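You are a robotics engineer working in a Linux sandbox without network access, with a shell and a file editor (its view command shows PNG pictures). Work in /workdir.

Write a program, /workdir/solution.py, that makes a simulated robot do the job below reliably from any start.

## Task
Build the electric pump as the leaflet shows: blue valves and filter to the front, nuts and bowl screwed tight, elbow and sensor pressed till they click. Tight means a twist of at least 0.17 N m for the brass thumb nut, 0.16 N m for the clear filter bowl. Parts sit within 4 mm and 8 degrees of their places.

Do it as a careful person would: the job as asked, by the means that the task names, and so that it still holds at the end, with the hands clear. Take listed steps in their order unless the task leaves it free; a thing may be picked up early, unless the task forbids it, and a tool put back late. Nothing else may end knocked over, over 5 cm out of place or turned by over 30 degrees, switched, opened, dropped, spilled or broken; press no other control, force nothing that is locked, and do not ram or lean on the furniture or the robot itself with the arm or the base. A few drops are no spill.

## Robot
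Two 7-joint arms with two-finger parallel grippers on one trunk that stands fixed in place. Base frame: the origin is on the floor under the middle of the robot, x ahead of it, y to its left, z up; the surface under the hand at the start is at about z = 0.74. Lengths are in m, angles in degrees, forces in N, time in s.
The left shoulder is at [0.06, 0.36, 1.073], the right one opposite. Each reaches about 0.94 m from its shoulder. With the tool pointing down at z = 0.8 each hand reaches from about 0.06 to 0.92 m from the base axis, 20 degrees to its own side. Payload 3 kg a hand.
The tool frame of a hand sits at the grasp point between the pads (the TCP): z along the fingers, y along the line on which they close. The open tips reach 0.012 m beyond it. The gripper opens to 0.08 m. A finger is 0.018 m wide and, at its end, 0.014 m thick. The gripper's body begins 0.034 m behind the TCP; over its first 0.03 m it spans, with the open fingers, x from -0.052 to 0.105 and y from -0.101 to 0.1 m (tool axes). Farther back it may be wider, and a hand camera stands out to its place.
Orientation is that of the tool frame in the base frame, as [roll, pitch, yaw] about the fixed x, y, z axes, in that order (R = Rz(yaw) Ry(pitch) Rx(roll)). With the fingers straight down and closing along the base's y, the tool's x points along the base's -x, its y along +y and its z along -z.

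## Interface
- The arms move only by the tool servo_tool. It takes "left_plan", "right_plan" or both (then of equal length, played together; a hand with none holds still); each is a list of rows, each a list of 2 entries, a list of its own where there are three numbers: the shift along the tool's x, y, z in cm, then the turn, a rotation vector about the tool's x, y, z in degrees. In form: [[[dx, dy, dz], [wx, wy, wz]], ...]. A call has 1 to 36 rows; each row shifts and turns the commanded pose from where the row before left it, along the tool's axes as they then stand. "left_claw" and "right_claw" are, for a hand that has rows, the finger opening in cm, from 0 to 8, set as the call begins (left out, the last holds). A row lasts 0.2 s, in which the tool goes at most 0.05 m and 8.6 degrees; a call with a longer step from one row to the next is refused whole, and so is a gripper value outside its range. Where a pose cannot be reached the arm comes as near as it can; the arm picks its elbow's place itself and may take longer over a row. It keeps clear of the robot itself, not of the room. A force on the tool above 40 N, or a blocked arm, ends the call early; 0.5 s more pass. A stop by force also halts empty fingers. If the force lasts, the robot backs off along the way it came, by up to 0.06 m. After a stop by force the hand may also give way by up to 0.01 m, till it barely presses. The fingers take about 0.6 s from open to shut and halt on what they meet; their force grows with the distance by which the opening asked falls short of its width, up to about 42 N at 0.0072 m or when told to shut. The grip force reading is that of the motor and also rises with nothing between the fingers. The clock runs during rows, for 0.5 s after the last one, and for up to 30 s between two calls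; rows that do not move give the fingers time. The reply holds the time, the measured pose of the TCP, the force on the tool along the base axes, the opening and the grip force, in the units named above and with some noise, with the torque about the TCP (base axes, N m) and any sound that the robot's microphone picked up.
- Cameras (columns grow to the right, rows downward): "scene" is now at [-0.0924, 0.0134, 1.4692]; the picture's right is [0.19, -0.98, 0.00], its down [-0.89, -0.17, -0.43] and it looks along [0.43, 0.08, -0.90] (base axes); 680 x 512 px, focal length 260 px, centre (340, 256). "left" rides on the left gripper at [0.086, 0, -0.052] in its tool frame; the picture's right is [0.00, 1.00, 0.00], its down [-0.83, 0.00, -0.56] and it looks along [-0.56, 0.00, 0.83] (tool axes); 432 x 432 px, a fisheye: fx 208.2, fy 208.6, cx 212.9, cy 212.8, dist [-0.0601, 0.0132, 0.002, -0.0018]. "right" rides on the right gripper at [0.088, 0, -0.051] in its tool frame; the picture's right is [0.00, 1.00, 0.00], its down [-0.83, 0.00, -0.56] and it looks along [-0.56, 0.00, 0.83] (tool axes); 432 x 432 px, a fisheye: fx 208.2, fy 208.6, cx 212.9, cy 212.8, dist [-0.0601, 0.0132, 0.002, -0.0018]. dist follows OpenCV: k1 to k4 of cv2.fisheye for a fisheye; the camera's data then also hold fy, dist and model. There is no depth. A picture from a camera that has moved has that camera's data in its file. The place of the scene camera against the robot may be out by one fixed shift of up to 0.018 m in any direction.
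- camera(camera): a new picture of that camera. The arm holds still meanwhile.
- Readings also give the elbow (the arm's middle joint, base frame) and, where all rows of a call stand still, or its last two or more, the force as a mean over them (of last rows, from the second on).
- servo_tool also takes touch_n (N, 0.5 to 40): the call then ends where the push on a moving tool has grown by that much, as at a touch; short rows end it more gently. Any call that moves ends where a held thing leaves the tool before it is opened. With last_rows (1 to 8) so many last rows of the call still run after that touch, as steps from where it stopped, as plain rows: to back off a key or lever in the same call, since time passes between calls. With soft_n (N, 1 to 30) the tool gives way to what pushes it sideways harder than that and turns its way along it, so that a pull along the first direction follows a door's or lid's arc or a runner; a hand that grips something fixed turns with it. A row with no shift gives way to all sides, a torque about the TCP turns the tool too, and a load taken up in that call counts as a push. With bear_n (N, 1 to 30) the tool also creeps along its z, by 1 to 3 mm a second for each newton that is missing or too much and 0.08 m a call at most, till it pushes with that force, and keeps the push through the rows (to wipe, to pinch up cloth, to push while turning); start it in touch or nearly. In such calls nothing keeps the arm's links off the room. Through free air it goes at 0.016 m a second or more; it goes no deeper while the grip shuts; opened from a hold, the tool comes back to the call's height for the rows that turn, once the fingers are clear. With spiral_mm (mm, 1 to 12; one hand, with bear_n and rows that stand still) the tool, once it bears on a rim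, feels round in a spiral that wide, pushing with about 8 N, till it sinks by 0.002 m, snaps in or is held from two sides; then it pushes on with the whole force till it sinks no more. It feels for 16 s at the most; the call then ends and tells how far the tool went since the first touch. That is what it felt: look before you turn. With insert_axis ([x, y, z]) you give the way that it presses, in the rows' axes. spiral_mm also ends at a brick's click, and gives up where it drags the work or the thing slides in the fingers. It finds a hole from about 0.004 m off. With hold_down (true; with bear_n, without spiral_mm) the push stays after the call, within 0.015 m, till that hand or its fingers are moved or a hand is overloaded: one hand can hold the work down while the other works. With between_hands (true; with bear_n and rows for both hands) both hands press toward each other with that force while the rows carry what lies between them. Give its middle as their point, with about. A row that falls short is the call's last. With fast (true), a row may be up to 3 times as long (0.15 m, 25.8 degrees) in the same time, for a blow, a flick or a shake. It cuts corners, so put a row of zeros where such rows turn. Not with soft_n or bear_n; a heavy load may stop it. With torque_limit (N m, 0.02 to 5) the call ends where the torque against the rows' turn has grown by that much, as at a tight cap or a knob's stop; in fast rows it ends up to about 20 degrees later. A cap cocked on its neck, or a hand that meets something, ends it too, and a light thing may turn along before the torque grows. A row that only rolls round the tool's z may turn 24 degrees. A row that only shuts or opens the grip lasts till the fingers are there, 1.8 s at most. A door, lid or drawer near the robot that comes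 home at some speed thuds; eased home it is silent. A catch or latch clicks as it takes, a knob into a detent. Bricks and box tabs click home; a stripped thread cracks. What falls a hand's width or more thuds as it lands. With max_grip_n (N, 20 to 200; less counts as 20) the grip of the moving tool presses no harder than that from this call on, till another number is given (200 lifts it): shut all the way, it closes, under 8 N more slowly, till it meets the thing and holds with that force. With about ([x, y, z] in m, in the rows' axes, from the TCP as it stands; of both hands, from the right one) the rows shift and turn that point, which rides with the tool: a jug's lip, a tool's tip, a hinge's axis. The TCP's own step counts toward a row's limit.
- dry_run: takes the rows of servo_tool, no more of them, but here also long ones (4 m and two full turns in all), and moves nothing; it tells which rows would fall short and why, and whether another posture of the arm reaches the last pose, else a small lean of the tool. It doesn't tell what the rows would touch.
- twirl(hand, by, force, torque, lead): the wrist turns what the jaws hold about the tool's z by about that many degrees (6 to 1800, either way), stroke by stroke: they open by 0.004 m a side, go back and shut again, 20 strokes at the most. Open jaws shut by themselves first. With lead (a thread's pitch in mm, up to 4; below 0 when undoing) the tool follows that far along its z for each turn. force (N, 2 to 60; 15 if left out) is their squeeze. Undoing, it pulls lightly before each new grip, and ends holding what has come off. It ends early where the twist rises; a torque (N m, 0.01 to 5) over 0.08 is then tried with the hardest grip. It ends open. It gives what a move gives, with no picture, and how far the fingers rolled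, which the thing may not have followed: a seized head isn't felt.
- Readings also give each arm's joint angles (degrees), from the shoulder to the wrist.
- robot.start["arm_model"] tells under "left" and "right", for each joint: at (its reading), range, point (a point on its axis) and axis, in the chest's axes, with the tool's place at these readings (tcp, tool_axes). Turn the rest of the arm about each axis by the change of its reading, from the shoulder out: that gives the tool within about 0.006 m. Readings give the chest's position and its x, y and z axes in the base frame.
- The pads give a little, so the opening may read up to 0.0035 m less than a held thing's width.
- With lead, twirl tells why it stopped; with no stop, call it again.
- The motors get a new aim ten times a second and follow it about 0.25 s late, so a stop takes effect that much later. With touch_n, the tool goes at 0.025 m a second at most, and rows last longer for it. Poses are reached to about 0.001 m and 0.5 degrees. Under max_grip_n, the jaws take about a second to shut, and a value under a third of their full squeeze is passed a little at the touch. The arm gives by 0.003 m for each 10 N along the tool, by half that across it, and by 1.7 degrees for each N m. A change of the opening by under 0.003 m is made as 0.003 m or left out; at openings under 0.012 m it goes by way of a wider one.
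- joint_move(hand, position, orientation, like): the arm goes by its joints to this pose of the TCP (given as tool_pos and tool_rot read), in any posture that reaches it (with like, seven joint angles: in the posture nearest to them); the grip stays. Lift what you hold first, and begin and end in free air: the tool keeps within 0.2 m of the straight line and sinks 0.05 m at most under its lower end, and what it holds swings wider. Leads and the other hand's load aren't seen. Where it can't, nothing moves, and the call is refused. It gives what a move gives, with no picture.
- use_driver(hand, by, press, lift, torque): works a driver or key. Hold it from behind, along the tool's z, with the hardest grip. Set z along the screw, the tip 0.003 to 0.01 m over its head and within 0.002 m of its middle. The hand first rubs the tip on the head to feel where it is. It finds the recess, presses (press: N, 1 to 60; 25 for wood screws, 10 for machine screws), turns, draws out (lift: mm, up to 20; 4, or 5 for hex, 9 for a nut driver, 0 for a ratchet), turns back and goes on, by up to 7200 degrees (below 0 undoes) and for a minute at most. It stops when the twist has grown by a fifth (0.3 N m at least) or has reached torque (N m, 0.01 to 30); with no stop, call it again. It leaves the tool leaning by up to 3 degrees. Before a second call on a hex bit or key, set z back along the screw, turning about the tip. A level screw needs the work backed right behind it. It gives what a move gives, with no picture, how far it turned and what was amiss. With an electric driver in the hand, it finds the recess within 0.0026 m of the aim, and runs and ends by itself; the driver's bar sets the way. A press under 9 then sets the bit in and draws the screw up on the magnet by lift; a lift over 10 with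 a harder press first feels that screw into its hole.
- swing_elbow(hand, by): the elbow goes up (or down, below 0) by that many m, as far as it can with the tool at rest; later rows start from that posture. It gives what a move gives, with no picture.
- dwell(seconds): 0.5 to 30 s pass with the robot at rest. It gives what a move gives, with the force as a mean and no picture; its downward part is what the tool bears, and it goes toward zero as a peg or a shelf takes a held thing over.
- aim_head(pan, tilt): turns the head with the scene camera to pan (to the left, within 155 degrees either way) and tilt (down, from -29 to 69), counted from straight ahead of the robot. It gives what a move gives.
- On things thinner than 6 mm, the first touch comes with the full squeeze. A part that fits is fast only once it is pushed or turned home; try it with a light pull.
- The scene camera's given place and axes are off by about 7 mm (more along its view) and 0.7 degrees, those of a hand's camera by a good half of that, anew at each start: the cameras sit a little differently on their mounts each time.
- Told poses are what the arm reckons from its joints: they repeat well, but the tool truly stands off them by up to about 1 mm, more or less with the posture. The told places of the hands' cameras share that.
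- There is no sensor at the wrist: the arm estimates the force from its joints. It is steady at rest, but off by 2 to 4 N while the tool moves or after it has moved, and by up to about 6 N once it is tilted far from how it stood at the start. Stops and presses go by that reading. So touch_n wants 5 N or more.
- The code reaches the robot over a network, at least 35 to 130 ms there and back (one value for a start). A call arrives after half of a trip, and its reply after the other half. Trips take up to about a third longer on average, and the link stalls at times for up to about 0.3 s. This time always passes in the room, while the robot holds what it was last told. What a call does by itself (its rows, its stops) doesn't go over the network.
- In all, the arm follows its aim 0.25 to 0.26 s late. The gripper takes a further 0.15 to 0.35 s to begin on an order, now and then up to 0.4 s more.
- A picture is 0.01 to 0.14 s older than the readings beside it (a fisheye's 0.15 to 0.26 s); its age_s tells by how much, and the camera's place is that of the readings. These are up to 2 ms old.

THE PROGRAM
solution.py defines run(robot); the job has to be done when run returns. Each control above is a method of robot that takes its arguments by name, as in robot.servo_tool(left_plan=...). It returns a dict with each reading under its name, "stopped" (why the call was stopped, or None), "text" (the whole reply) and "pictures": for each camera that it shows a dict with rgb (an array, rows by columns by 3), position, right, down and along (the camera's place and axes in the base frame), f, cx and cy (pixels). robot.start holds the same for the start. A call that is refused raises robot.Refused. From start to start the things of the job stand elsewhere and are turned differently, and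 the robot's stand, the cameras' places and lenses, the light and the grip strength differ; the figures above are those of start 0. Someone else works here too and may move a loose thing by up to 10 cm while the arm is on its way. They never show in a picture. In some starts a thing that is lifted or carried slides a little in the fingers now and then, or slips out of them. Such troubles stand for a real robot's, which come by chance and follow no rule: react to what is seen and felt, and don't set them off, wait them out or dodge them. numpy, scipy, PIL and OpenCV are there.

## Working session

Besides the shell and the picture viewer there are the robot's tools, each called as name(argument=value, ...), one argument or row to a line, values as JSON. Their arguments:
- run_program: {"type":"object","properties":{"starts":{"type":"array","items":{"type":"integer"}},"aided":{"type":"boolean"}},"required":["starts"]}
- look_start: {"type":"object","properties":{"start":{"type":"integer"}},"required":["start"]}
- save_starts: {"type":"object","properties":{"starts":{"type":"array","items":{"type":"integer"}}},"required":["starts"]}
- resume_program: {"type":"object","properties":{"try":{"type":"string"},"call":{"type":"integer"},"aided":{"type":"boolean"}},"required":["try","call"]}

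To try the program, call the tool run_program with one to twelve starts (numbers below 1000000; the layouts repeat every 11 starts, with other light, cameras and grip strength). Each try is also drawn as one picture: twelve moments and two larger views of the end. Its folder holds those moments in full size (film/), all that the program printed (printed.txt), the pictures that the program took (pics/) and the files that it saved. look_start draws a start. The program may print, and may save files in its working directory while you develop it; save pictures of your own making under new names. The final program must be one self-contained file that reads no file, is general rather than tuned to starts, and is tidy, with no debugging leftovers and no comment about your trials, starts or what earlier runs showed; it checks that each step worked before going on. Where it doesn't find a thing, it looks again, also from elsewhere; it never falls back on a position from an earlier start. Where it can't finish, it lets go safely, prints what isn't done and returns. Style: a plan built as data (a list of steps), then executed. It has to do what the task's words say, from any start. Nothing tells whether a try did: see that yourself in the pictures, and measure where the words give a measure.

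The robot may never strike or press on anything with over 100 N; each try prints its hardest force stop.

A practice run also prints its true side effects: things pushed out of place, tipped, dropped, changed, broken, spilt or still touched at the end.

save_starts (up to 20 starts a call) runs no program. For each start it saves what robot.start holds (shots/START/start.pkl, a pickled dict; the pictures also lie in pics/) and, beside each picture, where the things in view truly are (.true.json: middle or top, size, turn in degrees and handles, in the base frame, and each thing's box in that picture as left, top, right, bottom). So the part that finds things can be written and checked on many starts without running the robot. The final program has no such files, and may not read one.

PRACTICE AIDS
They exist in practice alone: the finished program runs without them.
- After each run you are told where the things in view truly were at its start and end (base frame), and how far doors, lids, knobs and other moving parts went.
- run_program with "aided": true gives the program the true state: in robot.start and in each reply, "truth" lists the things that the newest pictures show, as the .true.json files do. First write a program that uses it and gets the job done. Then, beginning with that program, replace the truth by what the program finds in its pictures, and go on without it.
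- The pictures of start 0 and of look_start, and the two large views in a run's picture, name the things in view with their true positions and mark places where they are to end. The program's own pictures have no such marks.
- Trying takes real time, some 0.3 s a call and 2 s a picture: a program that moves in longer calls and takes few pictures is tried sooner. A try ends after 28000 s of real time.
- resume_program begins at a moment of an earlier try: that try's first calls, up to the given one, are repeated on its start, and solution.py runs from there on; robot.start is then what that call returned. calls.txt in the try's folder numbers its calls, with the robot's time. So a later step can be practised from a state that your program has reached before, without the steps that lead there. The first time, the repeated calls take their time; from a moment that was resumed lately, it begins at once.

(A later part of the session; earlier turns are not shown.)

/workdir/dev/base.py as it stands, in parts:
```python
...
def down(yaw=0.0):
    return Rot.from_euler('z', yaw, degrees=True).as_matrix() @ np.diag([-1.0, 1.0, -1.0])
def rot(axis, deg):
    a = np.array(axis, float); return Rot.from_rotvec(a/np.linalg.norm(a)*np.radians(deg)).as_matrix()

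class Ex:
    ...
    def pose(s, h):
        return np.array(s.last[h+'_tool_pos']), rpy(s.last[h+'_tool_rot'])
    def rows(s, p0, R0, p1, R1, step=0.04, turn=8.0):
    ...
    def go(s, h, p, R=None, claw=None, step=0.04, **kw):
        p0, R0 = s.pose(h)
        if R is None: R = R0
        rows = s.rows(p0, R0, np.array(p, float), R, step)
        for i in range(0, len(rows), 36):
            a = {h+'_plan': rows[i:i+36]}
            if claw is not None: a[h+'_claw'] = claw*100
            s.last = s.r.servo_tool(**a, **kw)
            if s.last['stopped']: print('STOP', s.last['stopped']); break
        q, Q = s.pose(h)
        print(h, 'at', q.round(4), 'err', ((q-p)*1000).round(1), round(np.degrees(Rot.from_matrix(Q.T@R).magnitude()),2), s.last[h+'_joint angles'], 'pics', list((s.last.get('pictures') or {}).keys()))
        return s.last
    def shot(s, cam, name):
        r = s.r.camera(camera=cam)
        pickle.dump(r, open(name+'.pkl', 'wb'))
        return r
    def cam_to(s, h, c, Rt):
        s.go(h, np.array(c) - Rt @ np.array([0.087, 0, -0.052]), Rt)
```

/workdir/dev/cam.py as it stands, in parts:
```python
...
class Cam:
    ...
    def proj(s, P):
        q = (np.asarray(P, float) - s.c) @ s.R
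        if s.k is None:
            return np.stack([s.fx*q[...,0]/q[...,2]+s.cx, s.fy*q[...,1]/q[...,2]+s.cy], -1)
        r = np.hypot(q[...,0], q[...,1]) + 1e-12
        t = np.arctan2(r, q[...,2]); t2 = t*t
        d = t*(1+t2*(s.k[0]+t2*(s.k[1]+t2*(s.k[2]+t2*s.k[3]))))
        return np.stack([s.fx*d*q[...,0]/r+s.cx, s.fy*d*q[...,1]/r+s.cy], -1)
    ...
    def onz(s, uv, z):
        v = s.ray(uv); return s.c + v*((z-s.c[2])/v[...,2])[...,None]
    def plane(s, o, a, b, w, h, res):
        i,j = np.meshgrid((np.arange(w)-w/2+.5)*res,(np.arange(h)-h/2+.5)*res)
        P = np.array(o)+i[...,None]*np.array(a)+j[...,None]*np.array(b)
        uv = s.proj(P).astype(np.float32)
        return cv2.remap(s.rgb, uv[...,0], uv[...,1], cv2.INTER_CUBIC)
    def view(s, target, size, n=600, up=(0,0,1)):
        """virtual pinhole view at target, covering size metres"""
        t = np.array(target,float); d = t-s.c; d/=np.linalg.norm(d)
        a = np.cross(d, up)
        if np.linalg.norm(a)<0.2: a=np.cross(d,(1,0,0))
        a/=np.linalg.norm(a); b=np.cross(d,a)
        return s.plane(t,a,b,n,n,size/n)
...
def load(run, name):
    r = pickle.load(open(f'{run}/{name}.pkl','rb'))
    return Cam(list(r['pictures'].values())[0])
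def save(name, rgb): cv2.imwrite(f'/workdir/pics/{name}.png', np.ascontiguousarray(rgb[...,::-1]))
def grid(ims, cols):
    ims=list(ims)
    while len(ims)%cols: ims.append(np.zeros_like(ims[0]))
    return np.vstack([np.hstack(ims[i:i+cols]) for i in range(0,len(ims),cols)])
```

View /workdir/pics/p1.png

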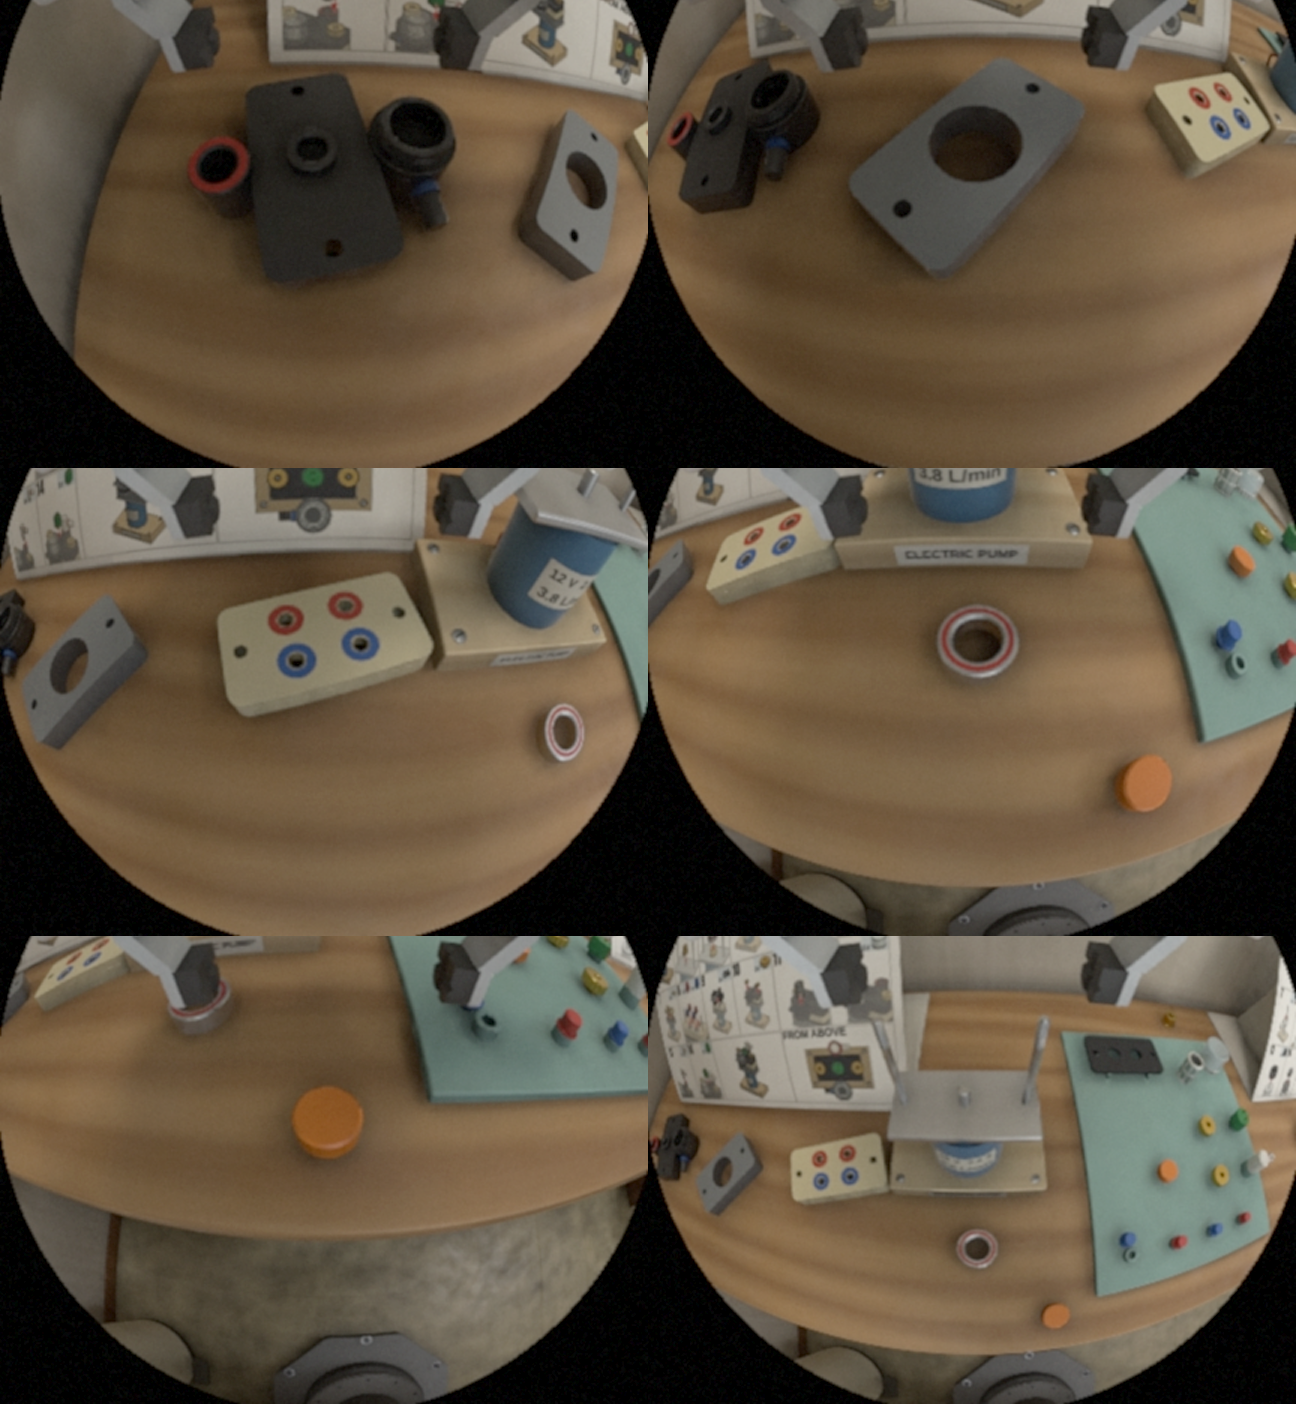

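View /workdir/pics/p2.png

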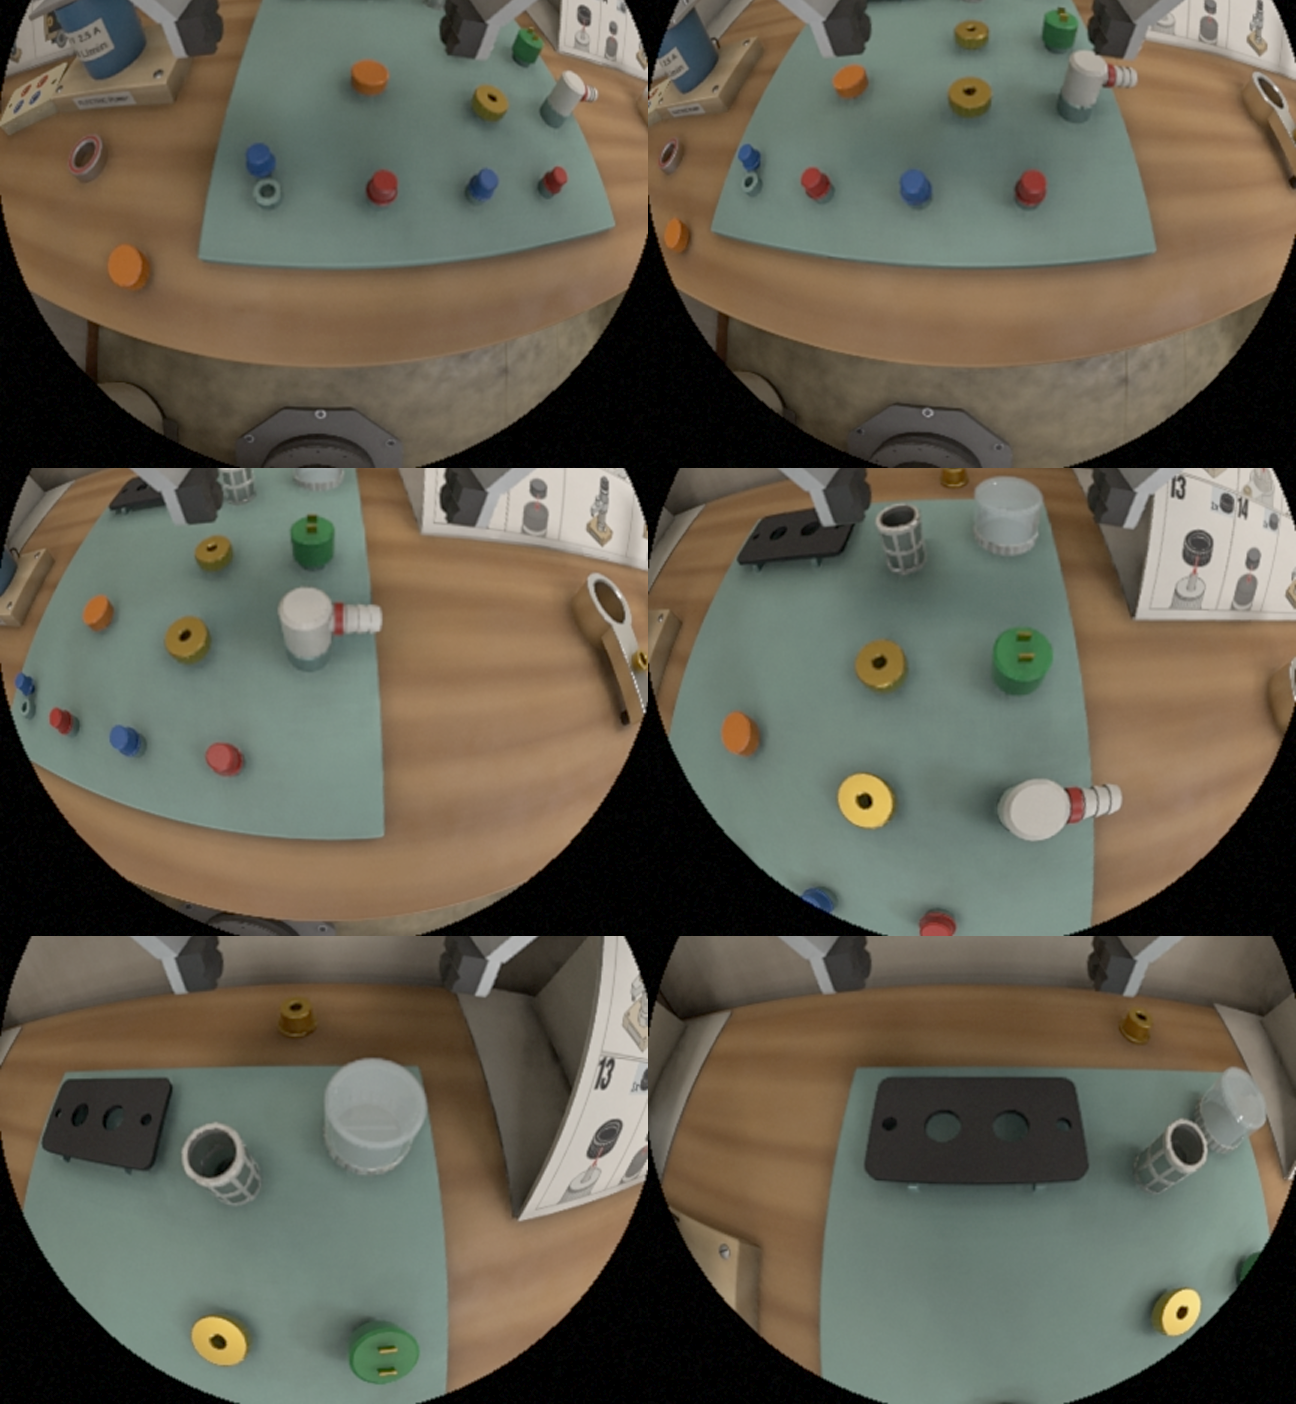

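```bash
cd /workdir; python3 - <<'EOF'
s=open('dev/base.py').read()
s=s.replace("""        print(h, 'at', q.round(4), 'err', ((q-p)*1000).round(1), round(np.degrees(Rot.from_matrix(Q.T@R).magnitude()),2), s.last[h+'_joint angles'], 'pics', list((s.last.get('pictures') or {}).keys()))
""","""        if np.linalg.norm(q-p)>0.003: print(h, 'at', q.round(4), 'err', ((q-p)*1000).round(1), round(np.degrees(Rot.from_matrix(Q.T@R).magnitude()),2), s.last[h+'_joint angles'])
""")
s=s.replace("""        r = s.r.camera(camera=cam)
""","""        s.last = s.r.dwell(seconds=0.5)
        r = s.r.camera(camera=cam); r['state'] = {k: v for k, v in s.last.items() if k not in ('pictures', 'truth')}
""")
open('dev/base.py','w').write(s)
EOF
cd dev; python3 -c "
from cam import *
run='../runs/004_start4'
a,b=load(run,'B0'),load(run,'B1')
f=lambda x,y:(431-(x-648-.25)/1.5,431-(y-936+180-.25)/1.5)
for p in [(900,1178),(1036,1178)]: print(b.onz(f(*p),0.757))
for z in (0.82,0.83,0.84): print([b.onz(f(*p),z).round(4) for p in [(886,1137),(1041,1139),(1028,1102),(902,1102)]])
"
cd ..; cat dev/base.py > solution.py; cat >> solution.py <<'EOF'

def run(robot):
    e = Ex(robot)
    B = np.array([0.63, 0.15, 0.83])
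    still = [[[0,0,0],[0,0,0]]]*5
    e.go('right', [0.5, -0.3, 1.1], down(0))
    e.go('left', [0.45, 0.2, 1.0], down(0))
    for w in (8, 6, 4, 2, 0, 8):
        e.last = robot.servo_tool(left_plan=still, right_plan=still, left_claw=w, right_claw=w)
        e.shot('left', 'FL%d' % w); e.shot('right', 'FR%d' % w)
    k = 0
    def orbit(h, yaws, tilt, d):
        nonlocal k
        for yaw in yaws:
            R = rot([0,0,1], yaw) @ rot([0,1,0], -tilt) @ down(0)
            e.go(h, B + np.array([0,0,0.07]) - R[:,2]*d + R[:,0]*0.01, R); e.shot(h, 'O%02d' % k); k += 1
    e.go('left', B+[0,0,0.15], down(0))
    orbit('left', [0, 30, 60, 90, 45, 0, -45, -90, -135, -180, -135, -90, -30], 0, 0.04)
    orbit('left', [-30, 0, 30], 25, 0.05)
    orbit('left', [30, 0, -30], -20, 0.07)
    orbit('left', [-45, 0, 45], 0, 0.12)
    e.go('left', [0.5, 0.15, 0.98], down(0))
    e.go('left', [0.52, 0.15, 0.88], rot([0,1,0], -25) @ down(0)); e.shot('left', 'O%02d' % k); k += 1
    e.go('left', [0.5, 0.15, 0.98], down(0))
    # look at the left hand from the right one
    e.go('left', [0.5, 0.15, 0.98], down(0))
    R = rot([0,0,1], 90) @ rot([0,1,0], -50) @ down(0)
    e.go('right', [0.5, -0.2, 1.05], down(90))
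    e.cam_to('right', [0.5, -0.13, 0.98], R); e.shot('right', 'H0')
    e.go('left', [0.5, 0.15, 0.98], down(90)); e.shot('right', 'H1')
    e.go('left', [0.5, 0.15, 0.98], down(0))
    print(robot.dry_run(left_plan=[[[-50,0,0],[0,0,0]]]))
    print(robot.dry_run(left_plan=[[[-10,0,0],[0,0,0]],[[0,0,0],[0,0,170]]]))
    print(robot.dry_run(left_plan=[[[-10,0,0],[0,0,0]],[[0,0,0],[0,0,-170]]]))
EOF
```

```text
[0.61239735 0.21970423 0.757     ]
[0.61362167 0.09804165 0.757     ]
[array([0.6243, 0.2176, 0.82  ]), array([0.6239, 0.1049, 0.82  ]), array([0.6551, 0.1121, 0.82  ]), array([0.6545, 0.2089, 0.82  ])]
[array([0.6198, 0.2143, 0.83  ]), array([0.6194, 0.1073, 0.83  ]), array([0.6491, 0.114 , 0.83  ]), array([0.6485, 0.2061, 0.83  ])]
[array([0.6153, 0.2111, 0.84  ]), array([0.6149, 0.1096, 0.84  ]), array([0.643, 0.116, 0.84 ]), array([0.6425, 0.2033, 0.84  ])]
```

```bash
cd /workdir; sed -i 's/B = np.array(\[0.63, 0.15, 0.83\])/B = np.array([0.65, 0.16, 0.835])/' solution.py
```

```text
(no output)
```

run_program(
  starts=[4],
)

```text
start 4: the program ran to its end; ended at 111 s after 116 calls; force stops 0; side effects: none; picture: runs/005_start4/film.png
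truly, at the start (base frame, m): brass drive hub middle [0.845, -0.149, 0.748], turned 114.0 degrees; steel bearing middle [0.551, 0.152, 0.745], turned -22.0 degrees; grey drive housing middle [0.592, 0.45, 0.75], turned 138.0 degrees; black diaphragm middle [0.759, -0.03, 0.758], turned -90.0 degrees; orange piston middle [0.607, -0.045, 0.755], turned -34.0 degrees; orange piston middle [0.482, 0.085, 0.747], turned 170.0 degrees; cream valve plate middle [0.619, 0.29, 0.749], turned -74.0 degrees; blue inlet valve middle [0.545, 0.015, 0.757], turned 24.0 degrees; blue inlet valve middle [0.529, -0.1, 0.758], turned -90.0 degrees; red outlet valve middle [0.529, -0.045, 0.758], turned -90.0 degrees; red outlet valve middle [0.529, -0.155, 0.758], turned -90.0 degrees; black pump head middle [0.61, 0.602, 0.756], turned 12.0 degrees; gauze filter middle [0.734, -0.125, 0.766], turned -90.0 degrees; brass thumb nut middle [0.589, -0.125, 0.755], turned -90.0 degrees; brass thumb nut middle [0.654, -0.125, 0.755], turned -90.0 degrees; clear filter bowl middle [0.759, -0.19, 0.766], turned -90.0 degrees
truly, at the end (base frame, m): brass drive hub middle [0.845, -0.149, 0.748], turned 114.0 degrees; steel bearing middle [0.551, 0.152, 0.745], turned -22.0 degrees; grey drive housing middle [0.592, 0.45, 0.75], turned 138.0 degrees; black diaphragm middle [0.759, -0.03, 0.758], turned -90.0 degrees; orange piston middle [0.607, -0.045, 0.755], turned -34.0 degrees; orange piston middle [0.482, 0.085, 0.747], turned 170.0 degrees; cream valve plate middle [0.619, 0.29, 0.749], turned -74.0 degrees; blue inlet valve middle [0.545, 0.015, 0.757], turned 24.0 degrees; blue inlet valve middle [0.529, -0.1, 0.758], turned -90.0 degrees; red outlet valve middle [0.529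, -0.045, 0.758], turned -90.0 degrees; red outlet valve middle [0.529, -0.155, 0.758], turned -90.0 degrees; black pump head middle [0.61, 0.602, 0.756], turned 12.0 degrees; gauze filter middle [0.734, -0.125, 0.766], turned -90.0 degrees; brass thumb nut middle [0.589, -0.125, 0.755], turned -90.0 degrees; brass thumb nut middle [0.654, -0.125, 0.755], turned -90.0 degrees; clear filter bowl middle [0.759, -0.19, 0.766], turned -90.0 degrees
{'stopped': None, 'text': 'left hand would fall short: row 1 (row 1: the arm is stretched; short by 0.17 m and 0.0 degrees; no clear posture reaches the last pose from here)', 'left hand would fall short': 'row 1 (row 1: the arm is stretched; short by 0.17 m and 0.0 degrees; no clear posture reaches the last pose from here)', 'pictures': {}}
{'stopped': None, 'text': 'every row is in reach', 'every row is in reach': '', 'pictures': {}}
{'stopped': None, 'text': 'left hand would fall short: row 2 (row 2: joint 2, 7 at its end (1 is at the shoulder); short by 0.001 m and 28.0 degrees; another posture of the arm reaches the last pose)', 'left hand would fall short': 'row 2 (row 2: joint 2, 7 at its end (1 is at the shoulder); short by 0.001 m and 28.0 degrees; another posture of the arm reaches the last pose)', 'pictures': {}}
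```

```bash
cd /workdir/dev; python3 -c "
from cam import *
run='../runs/005_start4'
g=lambda im:(255*(im/255.)**0.7).astype(np.uint8)
a=load(run,'H0').view((0.48,0.15,1.03),0.3,600); b=load(run,'H1').view((0.5,0.15,1.03),0.3,600)
f=[cv2.resize(load(run,n).rgb[240:360,60:360][::-1,::-1],None,fx=4,fy=4,interpolation=cv2.INTER_CUBIC) for n in ('FL8','FL2')]
save('h',g(np.vstack([np.hstack([a,b])]+f)))
ims=[load(run,'O%02d'%k).view((0.65,0.16,0.85),0.16,440) for k in (0,3,9,14,17,22)]
save('b',g(grid(ims,3)))
"
```

```text
(no output)
```

View /workdir/pics/h.png

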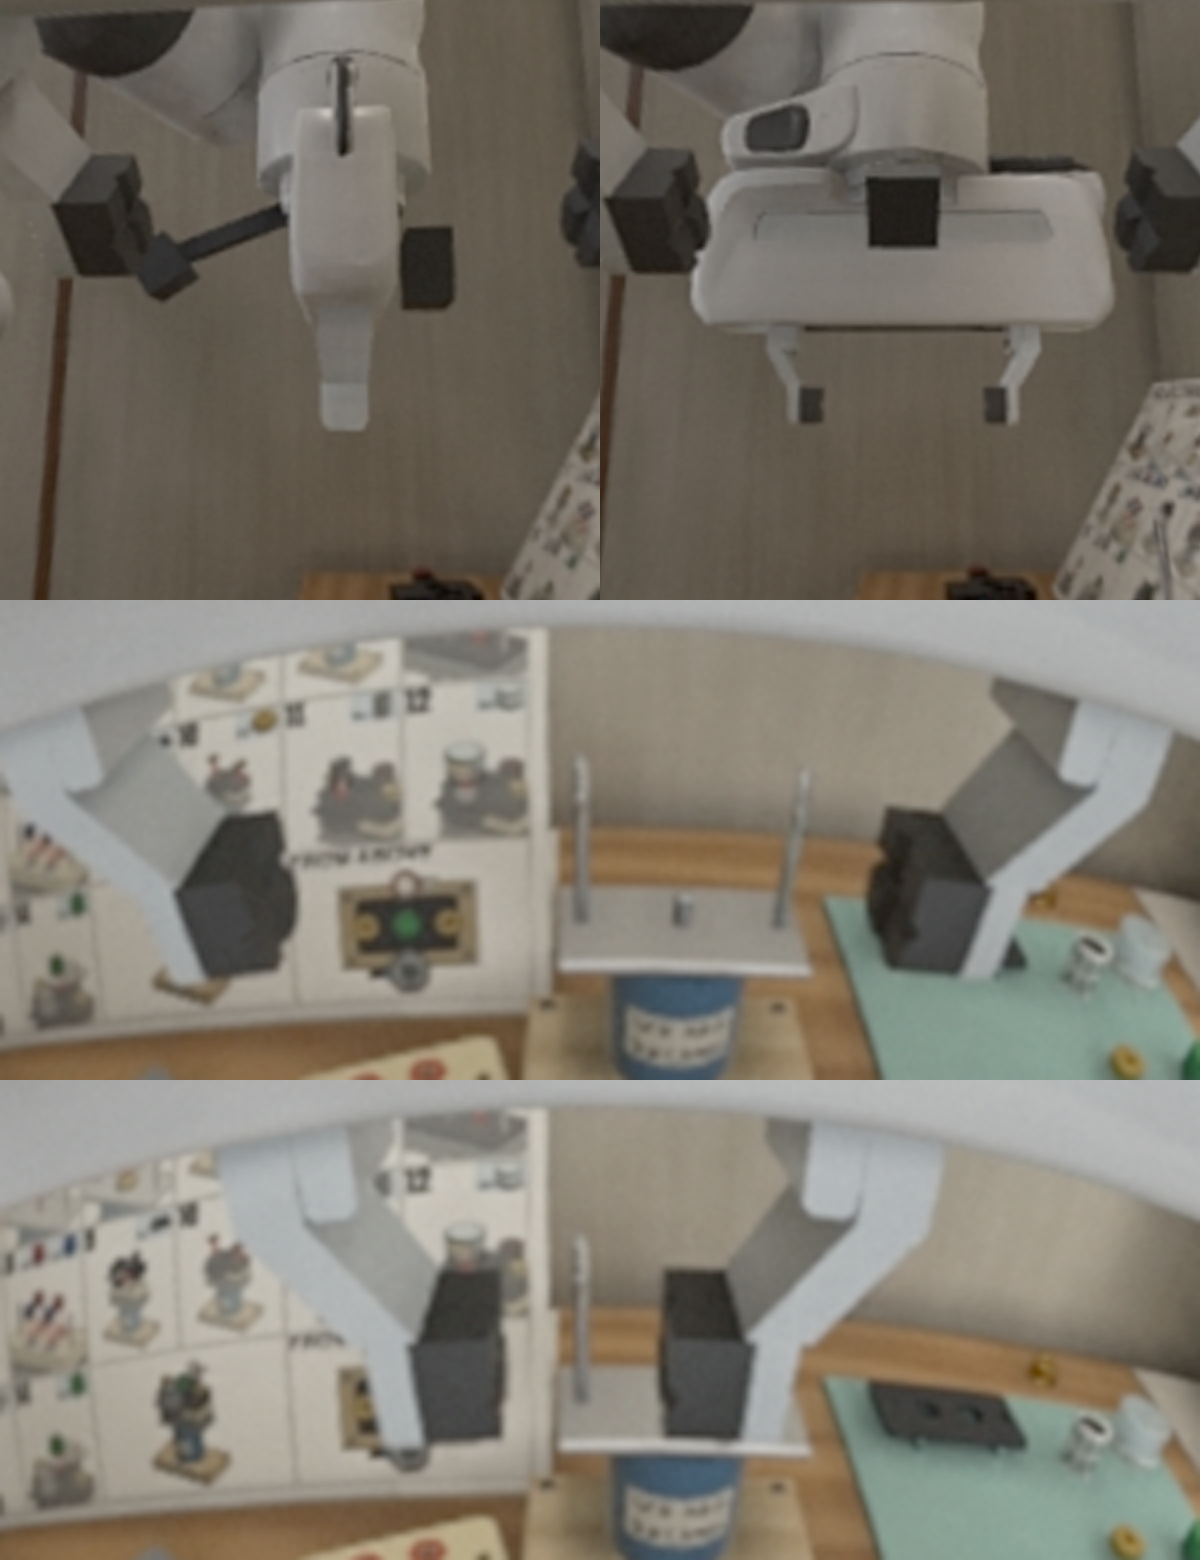

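View /workdir/pics/b.png

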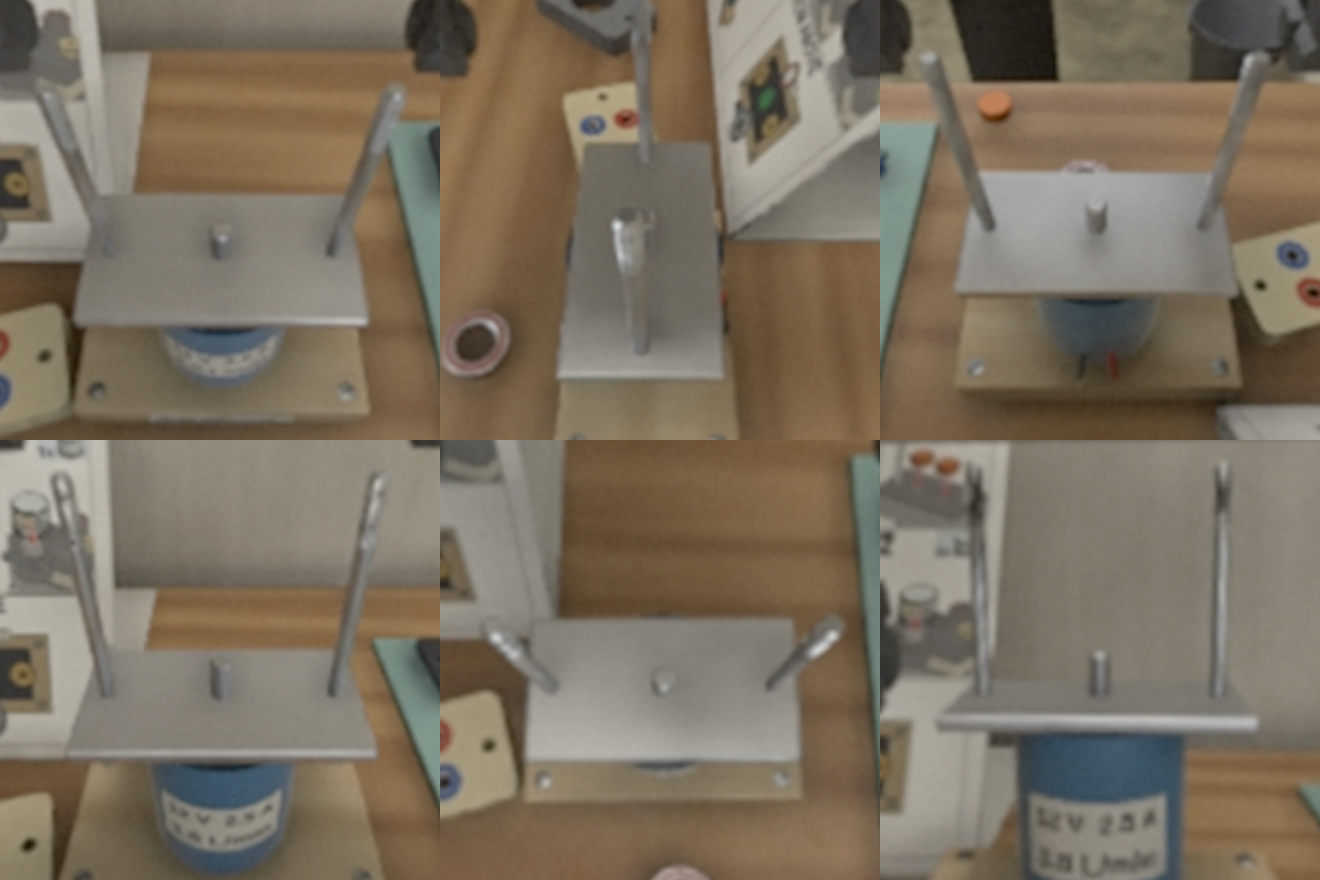

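```bash
cd /workdir/dev; cat > geo.py <<'EOF'
import numpy as np, cv2, pickle
from scipy.spatial.transform import Rotation as Rot
from scipy.optimize import least_squares
from cam import *
def rpy(a): return Rot.from_euler('xyz', a, degrees=True).as_matrix()
def T(p=(0,0,0), R=None):
    M=np.eye(4); M[:3,3]=p
    if R is not None: M[:3,:3]=R
    return M
def Rz(d): return Rot.from_euler('z',d,degrees=True).as_matrix()
def Ry(d): return Rot.from_euler('y',d,degrees=True).as_matrix()
def Rx(d): return Rot.from_euler('x',d,degrees=True).as_matrix()
def ap(M,P): return P@M[:3,:3].T+M[:3,3]
def inv(M): return T(-M[:3,:3].T@M[:3,3], M[:3,:3].T)
def circ(r,n=36,c=(0,0)):
    a=(np.arange(n)+.5)*2*np.pi/n; return np.c_[np.cos(a),np.sin(a)]*r+c
def rect(lx,ly,r=0,c=(0,0)):
    pts=[]
    for k,(sx,sy) in enumerate([(1,1),(-1,1),(-1,-1),(1,-1)]):
        for a in (np.linspace(0,90,6) if r else [0]):
            a=np.radians(a+90*k); pts.append([sx*(lx/2-r)+r*np.cos(a), sy*(ly/2-r)+r*np.sin(a)])
    return np.array(pts)+c
class Sol:
    """dev version: sample counts do not depend on the dimensions. mm."""
    def __init__(s,out,z0,z1,M=None,top=None,decal=False,nv=6,skip=''):
        n=len(out); top=out if top is None else top
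        A=np.c_[out,np.full(n,z0)]; B=np.c_[top,np.full(n,z1 if not decal else z0+1)]
        N=np.cross(np.roll(A,-1,0)-A,B-A); N/=np.linalg.norm(N,axis=1,keepdims=True)
        if decal: B[:,2]=z0
        up=np.array([0,0,1.]); P=[];D=[];N1=[];N2=[];C=[]
        for i in range(n):
            j=(i+1)%n
            m=1 if n>=30 else (14 if n==4 or i%6==5 else 1)
            t=((np.arange(m)+.5)/m)[:,None]
            for Q,nn,tag in ((A,-up,'b'),(B,up,'t')):
                if tag in skip or (decal and tag=='b'): continue
                P+=list(Q[i]+t*(Q[j]-Q[i])); D+=[Q[j]-Q[i]]*m; N1+=[up if decal else N[i]]*m; N2+=[nn]*m; C+=[True]*m
            if not decal and 's' not in skip:
                t=((np.arange(nv)+.5)/nv)[:,None]
                P+=list(A[i]+t*(B[i]-A[i])); D+=[B[i]-A[i]]*nv; N1+=[N[i-1]]*nv; N2+=[N[i]]*nv; C+=[N[i]@N[i-1]<0.8]*nv
        M=np.eye(4) if M is None else M; R=M[:3,:3]
        P,D,N1,N2=[np.array(v,float).reshape(-1,3) for v in (P,D,N1,N2)]
        s.P=ap(M,P); s.D=D@R.T; s.D/=np.linalg.norm(s.D,axis=1,keepdims=True); s.N1=N1@R.T; s.N2=N2@R.T; s.C=np.array(C,bool)
        s.n=None
        if not decal:
            s.n=np.vstack([N,up,-up])@R.T; s.d=(s.n*ap(M,np.vstack([A,B[0],A[0]]))).sum(1)
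def cyl(r,z0,z1,c=(0,0),r1=None,**k): return Sol(circ(r,c=c),z0,z1,top=None if r1 is None else circ(r1,c=c),**k)
def ring(r,z,c=(0,0),**k): return Sol(circ(r,c=c),z,z,decal=True,**k)
def box(lx,ly,z0,z1,r=0,c=(0,0),**k): return Sol(rect(lx,ly,r,c),z0,z1,**k)
def hidden(P,c,sols,eps=0.4):
    d=c-P; d/=np.linalg.norm(d,axis=1,keepdims=True); h=np.zeros(len(P),bool)
    for s in sols:
        if s.n is None: continue
        a=d@s.n.T; b=s.d-0.05-P@s.n.T; a[np.abs(a)<1e-9]=1e-9; t=b/a
        h|=np.where(a>0,t,1e9).min(1)-np.maximum(np.where(a<0,t,-1e9).max(1),0)>eps
    return h
def cat(sols,k): return np.concatenate([getattr(s,k) for s in sols])
def visible(sols,c,extra=()):
    P=cat(sols,'P'); d=c-P
    f1=(cat(sols,'N1')*d).sum(1)>0; f2=(cat(sols,'N2')*d).sum(1)>0
    i=np.flatnonzero((f1^f2)|(f1&f2&cat(sols,'C')))
    return i[~hidden(P[i],c,list(sols)+list(extra))]
def feat(rgb): return cv2.GaussianBlur(np.sqrt(rgb.astype(np.float32)/255),(0,0),0.6)
def edges(F,uv,n,L):
    s=np.arange(-L-1,L+1.01,0.5)
    tg=np.c_[-n[:,1],n[:,0]]
    pr=0
    for o in (-1,0,1):
        q=(uv[:,None]+s[None,:,None]*n[:,None]+o*tg[:,None]).astype(np.float32)
        pr=pr+cv2.remap(F,q[...,0],q[...,1],cv2.INTER_CUBIC)/3
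    g=np.linalg.norm(pr[:,2:]-pr[:,:-2],axis=2); s=s[1:-1]
    pk=(g[:,1:-1]>=g[:,:-2])&(g[:,1:-1]>=g[:,2:])
    k=(np.minimum(g[:,1:-1],0.08)*pk*np.exp(-.5*(s[1:-1]/(0.8*L))**2)).argmax(1)+1; r=np.arange(len(uv))
    a,b,c=g[r,k-1],g[r,k],g[r,k+1]
    off=s[k]+0.25*(a-c)/np.minimum(a-2*b+c,-1e-6)
    w=np.clip((b-0.008)/0.03,0,1)*pk[r,k-1]
    return np.where(w>0,off,0),w
class V(Cam):
    def __init__(s,run,name):
        r=pickle.load(open(f'{run}/{name}.pkl','rb')); h,p=list(r['pictures'].items())[0]
        Cam.__init__(s,p); s.hand=h; s.c=s.c*1000; s.name=name; s.truth=r.get('truth')
        st=r['state']; s.tool=T(np.array(st[h+'_tool_pos'])*1000,rpy(st[h+'_tool_rot'])); s.w=st[h+'_width']*1000
        s.told=T(s.c,s.R); s.mount=inv(s.tool)@s.told; s.F=feat(s.rgb); s.st=st
    def fix(s,e):
        M=s.told@T(e[:3],Rot.from_rotvec(np.radians(e[3:])).as_matrix()); s.c=M[:3,3]; s.R=M[:3,:3]
def fingers(w):
    return [box(22,18,-40,13,c=(0,sg*(w/2+8.5))) for sg in (1,-1)]+[box(26,26,-40,-8,c=(0,sg*(w/2+15))) for sg in (1,-1)]+[box(66,200,-90,-33)]
def fit(build,p,free,views,Ls=(5,3,2,1.5,1.5),occl=True,verbose=True):
    """build(p,view)->(solids,pose); p dict; 'e0'..'e5' hand-eye"""
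    p=dict(p)
    def setcam(p):
        for v in views: v.fix(np.array([p.get('e%d'%i,0) for i in range(6)]))
    for L in Ls:
        setcam(p); obs=[]
        for v,(sols,M) in zip(views,build(p,views)):
            i=visible(sols,ap(inv(M),v.c)); P=ap(M,cat(sols,'P')[i]); D=cat(sols,'D')[i]@M[:3,:3].T
            if occl:
                k=~hidden(ap(inv(v.tool),P),ap(inv(v.tool),v.c),fingers(v.w)); i,P,D=i[k],P[k],D[k]
            uv=v.proj(P); k=np.hypot(*(uv-213).T)<200; i,P,D,uv=i[k],P[k],D[k],uv[k]
            if len(i)==0: obs.append((i,uv,uv,np.zeros(0))); continue
            t=v.proj(P+D*.1)-uv; n=np.c_[-t[:,1],t[:,0]]; n/=np.linalg.norm(n,axis=1,keepdims=True)
            off,w=edges(v.F,uv,n,L); obs.append((i,uv+n*off[:,None],n,w))
        def res(x):
            q=dict(p); q.update(zip(free,x)); setcam(q); out=[]
            for v,(sols,M),(i,uv,n,w) in zip(views,build(q,views),obs):
                out.append(((v.proj(ap(M,cat(sols,'P')[i]))-uv)*n).sum(1))
            return np.concatenate(out)
        W=np.concatenate([o[3] for o in obs]); x=np.array([p.get(k,0) for k in free],float)
        r0=res(x); J=np.array([(res(x+np.eye(len(x))[k]*.02)-r0)/.02 for k in range(len(x))]).T
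        dx=np.zeros(len(x))
        for _ in range(10):
            r=r0+J@dx; w=W/(1+(r/(0.25*L))**2); H=J.T@(J*w[:,None])+np.eye(len(x))*.01
            dx=dx-np.linalg.solve(H,J.T@(w*r)+.01*dx)
        p.update(zip(free,x+dx))
    setcam(p)
    if verbose:
        sd=np.sqrt(np.diag(np.linalg.inv(H)))*0.5
        print(' '.join(f'{k}={p[k]:.2f}({s:.2f})' for k,s in zip(free,sd)),'| med',np.median(np.abs(r[W>.5])).round(2),'n',(W>.5).sum())
    return p
def overlay(v,sols,M,centre,size,n=440,gam=0.7):
    t=np.array(centre,float); d=t-v.c; d/=np.linalg.norm(d); a=np.cross(d,(0,0,1))
    if np.linalg.norm(a)<0.2: a=np.cross(d,(1,0,0))
    a/=np.linalg.norm(a); b=np.cross(d,a)
    im=(255*(v.plane(t,a,b,n,n,size/n)/255.)**gam).astype(np.uint8)
    if sols:
        P=ap(M,cat(sols,'P')[visible(sols,ap(inv(M),v.c))])-v.c; P=P*(((t-v.c)@d)/(P@d))[:,None]+v.c-t
        for x,y in zip(P@a*n/size+n/2-.5,P@b*n/size+n/2-.5): cv2.circle(im,(int(x*16),int(y*16)),14,(255,0,255),-1,cv2.LINE_AA,4)
    return im
EOF
cat > m_base.py <<'EOF'
from geo import *
run='../runs/005_start4'
views=[V(run,'O%02d'%k) for k in range(23)]
print([np.round(views[k].mount,4) for k in (0,5)])
def sols(p):
    return [box(p['lx'],p['ly'],-p['th'],0), cyl(p['rs'],0,p['hs'],(p['sp'],0),nv=20), cyl(p['rs'],0,p['hs'],(-p['sp'],0),nv=20), cyl(p['rh'],0,p['hh']),
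      cyl(p['rm'],-p['zb'],-p['th'],skip='t',nv=12), box(p['bx'],p['by'],-p['zt'],-p['zb'])]+[ring(p['rc'],-p['zb'],(a*p['cx'],b*p['cy'])) for a in (1,-1) for b in (1,-1)]
def pose(p): return T((p['x'],p['y'],p['z']),Rz(p['yaw']))
def build(p,vs):
    s=sols(p); return [(s,pose(p))]*len(vs)
p=dict(x=650,y=160,z=832,yaw=-90,lx=104,ly=56,th=4,rs=2.5,hs=72,sp=42,rh=3,hh=14,rm=24,zb=76,zt=92,bx=140,by=84,cx=61,cy=33,rc=3.5)
E=['e%d'%i for i in range(6)]
p=fit(build,p,['x','y','z','yaw']+E,views,Ls=(10,8,6,5,4))
p=fit(build,p,list(p),views,Ls=(5,4,3,2,2,1.5))
pickle.dump(p,open('base4.pk','wb'))
save('b',grid([overlay(views[k],sols(p),pose(p),(650,160,840),170) for k in (0,3,9,14,17,22)],3))
EOF
time python3 m_base.py
```

```text
[array([[ 0.000e+00, -8.260e-01, -5.637e-01,  8.630e+01],
       [ 1.000e+00,  8.000e-04, -1.100e-03, -4.000e-01],
       [ 1.400e-03, -5.637e-01,  8.260e-01, -5.220e+01],
       [ 0.000e+00,  0.000e+00,  0.000e+00,  1.000e+00]]), array([[ 0.00000e+00, -8.25700e-01, -5.64200e-01,  8.67089e+01],
       [ 1.00000e+00,  1.30000e-03, -1.80000e-03, -3.00000e-01],
       [ 2.20000e-03, -5.64100e-01,  8.25700e-01, -5.22514e+01],
       [ 0.00000e+00,  0.00000e+00,  0.00000e+00,  1.00000e+00]])]
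x=644.13(0.01) y=159.14(0.01) z=840.31(0.05) yaw=-89.68(0.03) e0=-1.01(0.05) e1=1.71(0.05) e2=-3.78(0.05) e3=-0.15(0.01) e4=0.18(0.02) e5=0.19(0.02) | med 0.79 n 10635
x=644.09(0.01) y=159.12(0.01) z=841.44(0.07) yaw=-89.90(0.03) lx=102.32(0.08) ly=55.12(0.06) th=3.28(0.12) rs=2.83(0.01) hs=72.11(0.07) sp=42.18(0.03) rh=3.87(0.02) hh=13.99(0.07) rm=26.02(0.07) zb=79.63(0.09) zt=99.04(0.25) bx=139.54(0.11) by=84.01(0.11) cx=61.31(0.05) cy=30.05(0.04) rc=2.35(0.02) e0=-0.85(0.05) e1=2.31(0.09) e2=-2.95(0.11) e3=-0.04(0.02) e4=0.13(0.02) e5=0.28(0.02) | med 0.45 n 9588
real	0m6.722s
user	0m6.985s
sys	0m0.342s
```

View /workdir/pics/b.png

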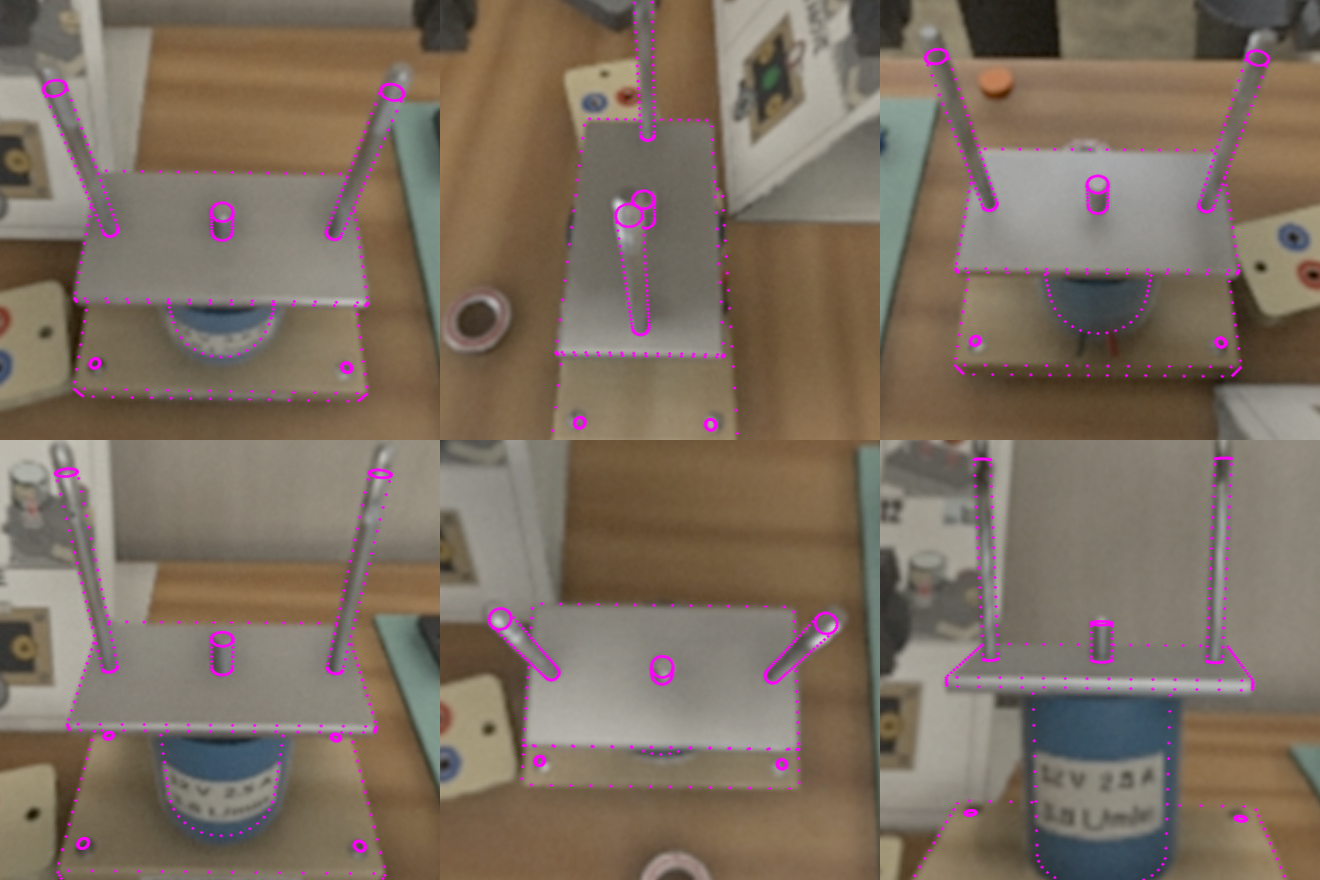

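```bash
cd /workdir/dev; python3 - <<'EOF'
s=open('m_base.py').read()
s=s.replace("p=dict(x=650,y=160,z=832,yaw=-90,lx=104,ly=56,th=4,rs=2.5,hs=72,sp=42,rh=3,hh=14,rm=24,zb=76,zt=92,bx=140,by=84,cx=61,cy=33,rc=3.5)","p=dict(x=644,y=159,z=841,yaw=-90,lx=104,ly=56,th=5,rs=2.8,hs=78,sp=42,rh=3.5,hh=14,rm=31,zb=82,zt=100,bx=140,by=84,cx=61,cy=33,rc=3.5,e0=-1,e1=2,e2=-3)")
s=s.replace("Ls=(10,8,6,5,4)","Ls=(4,3,3)").replace("Ls=(5,4,3,2,2,1.5)","Ls=(4,3,3,2,2,1.5,1.5,1.5)")
s=s.replace("save('b',grid([overlay(views[k],sols(p),pose(p),(650,160,840),170) for k in (0,3,9,14,17,22)],3))","save('b',np.vstack([grid([overlay(views[k],sols(p),pose(p),(650,160,850),190) for k in (0,14,22)],3),grid([overlay(views[k],[],pose(p),(644,159,848),30,220) for k in (0,1,2,4,6,7,8,9,13,15,17,22)],6)]))")
open('m_base.py','w').write(s)
EOF
python3 m_base.py | tail -2
```

```text
x=644.15(0.01) y=159.21(0.01) z=842.15(0.05) yaw=-90.02(0.03) e0=-0.74(0.05) e1=3.31(0.05) e2=-3.41(0.05) e3=0.23(0.01) e4=0.11(0.02) e5=0.27(0.02) | med 0.68 n 10621
x=644.14(0.01) y=159.11(0.01) z=841.77(0.07) yaw=-89.91(0.03) lx=101.83(0.08) ly=55.01(0.06) th=2.92(0.12) rs=2.70(0.01) hs=78.83(0.06) sp=42.01(0.03) rh=3.82(0.02) hh=14.18(0.08) rm=30.17(0.05) zb=79.00(0.08) zt=99.21(0.25) bx=138.89(0.11) by=83.68(0.11) cx=59.86(0.04) cy=31.79(0.03) rc=4.18(0.02) e0=-1.03(0.05) e1=3.08(0.08) e2=-2.40(0.10) e3=0.11(0.02) e4=0.19(0.02) e5=0.24(0.02) | med 0.41 n 9787
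```

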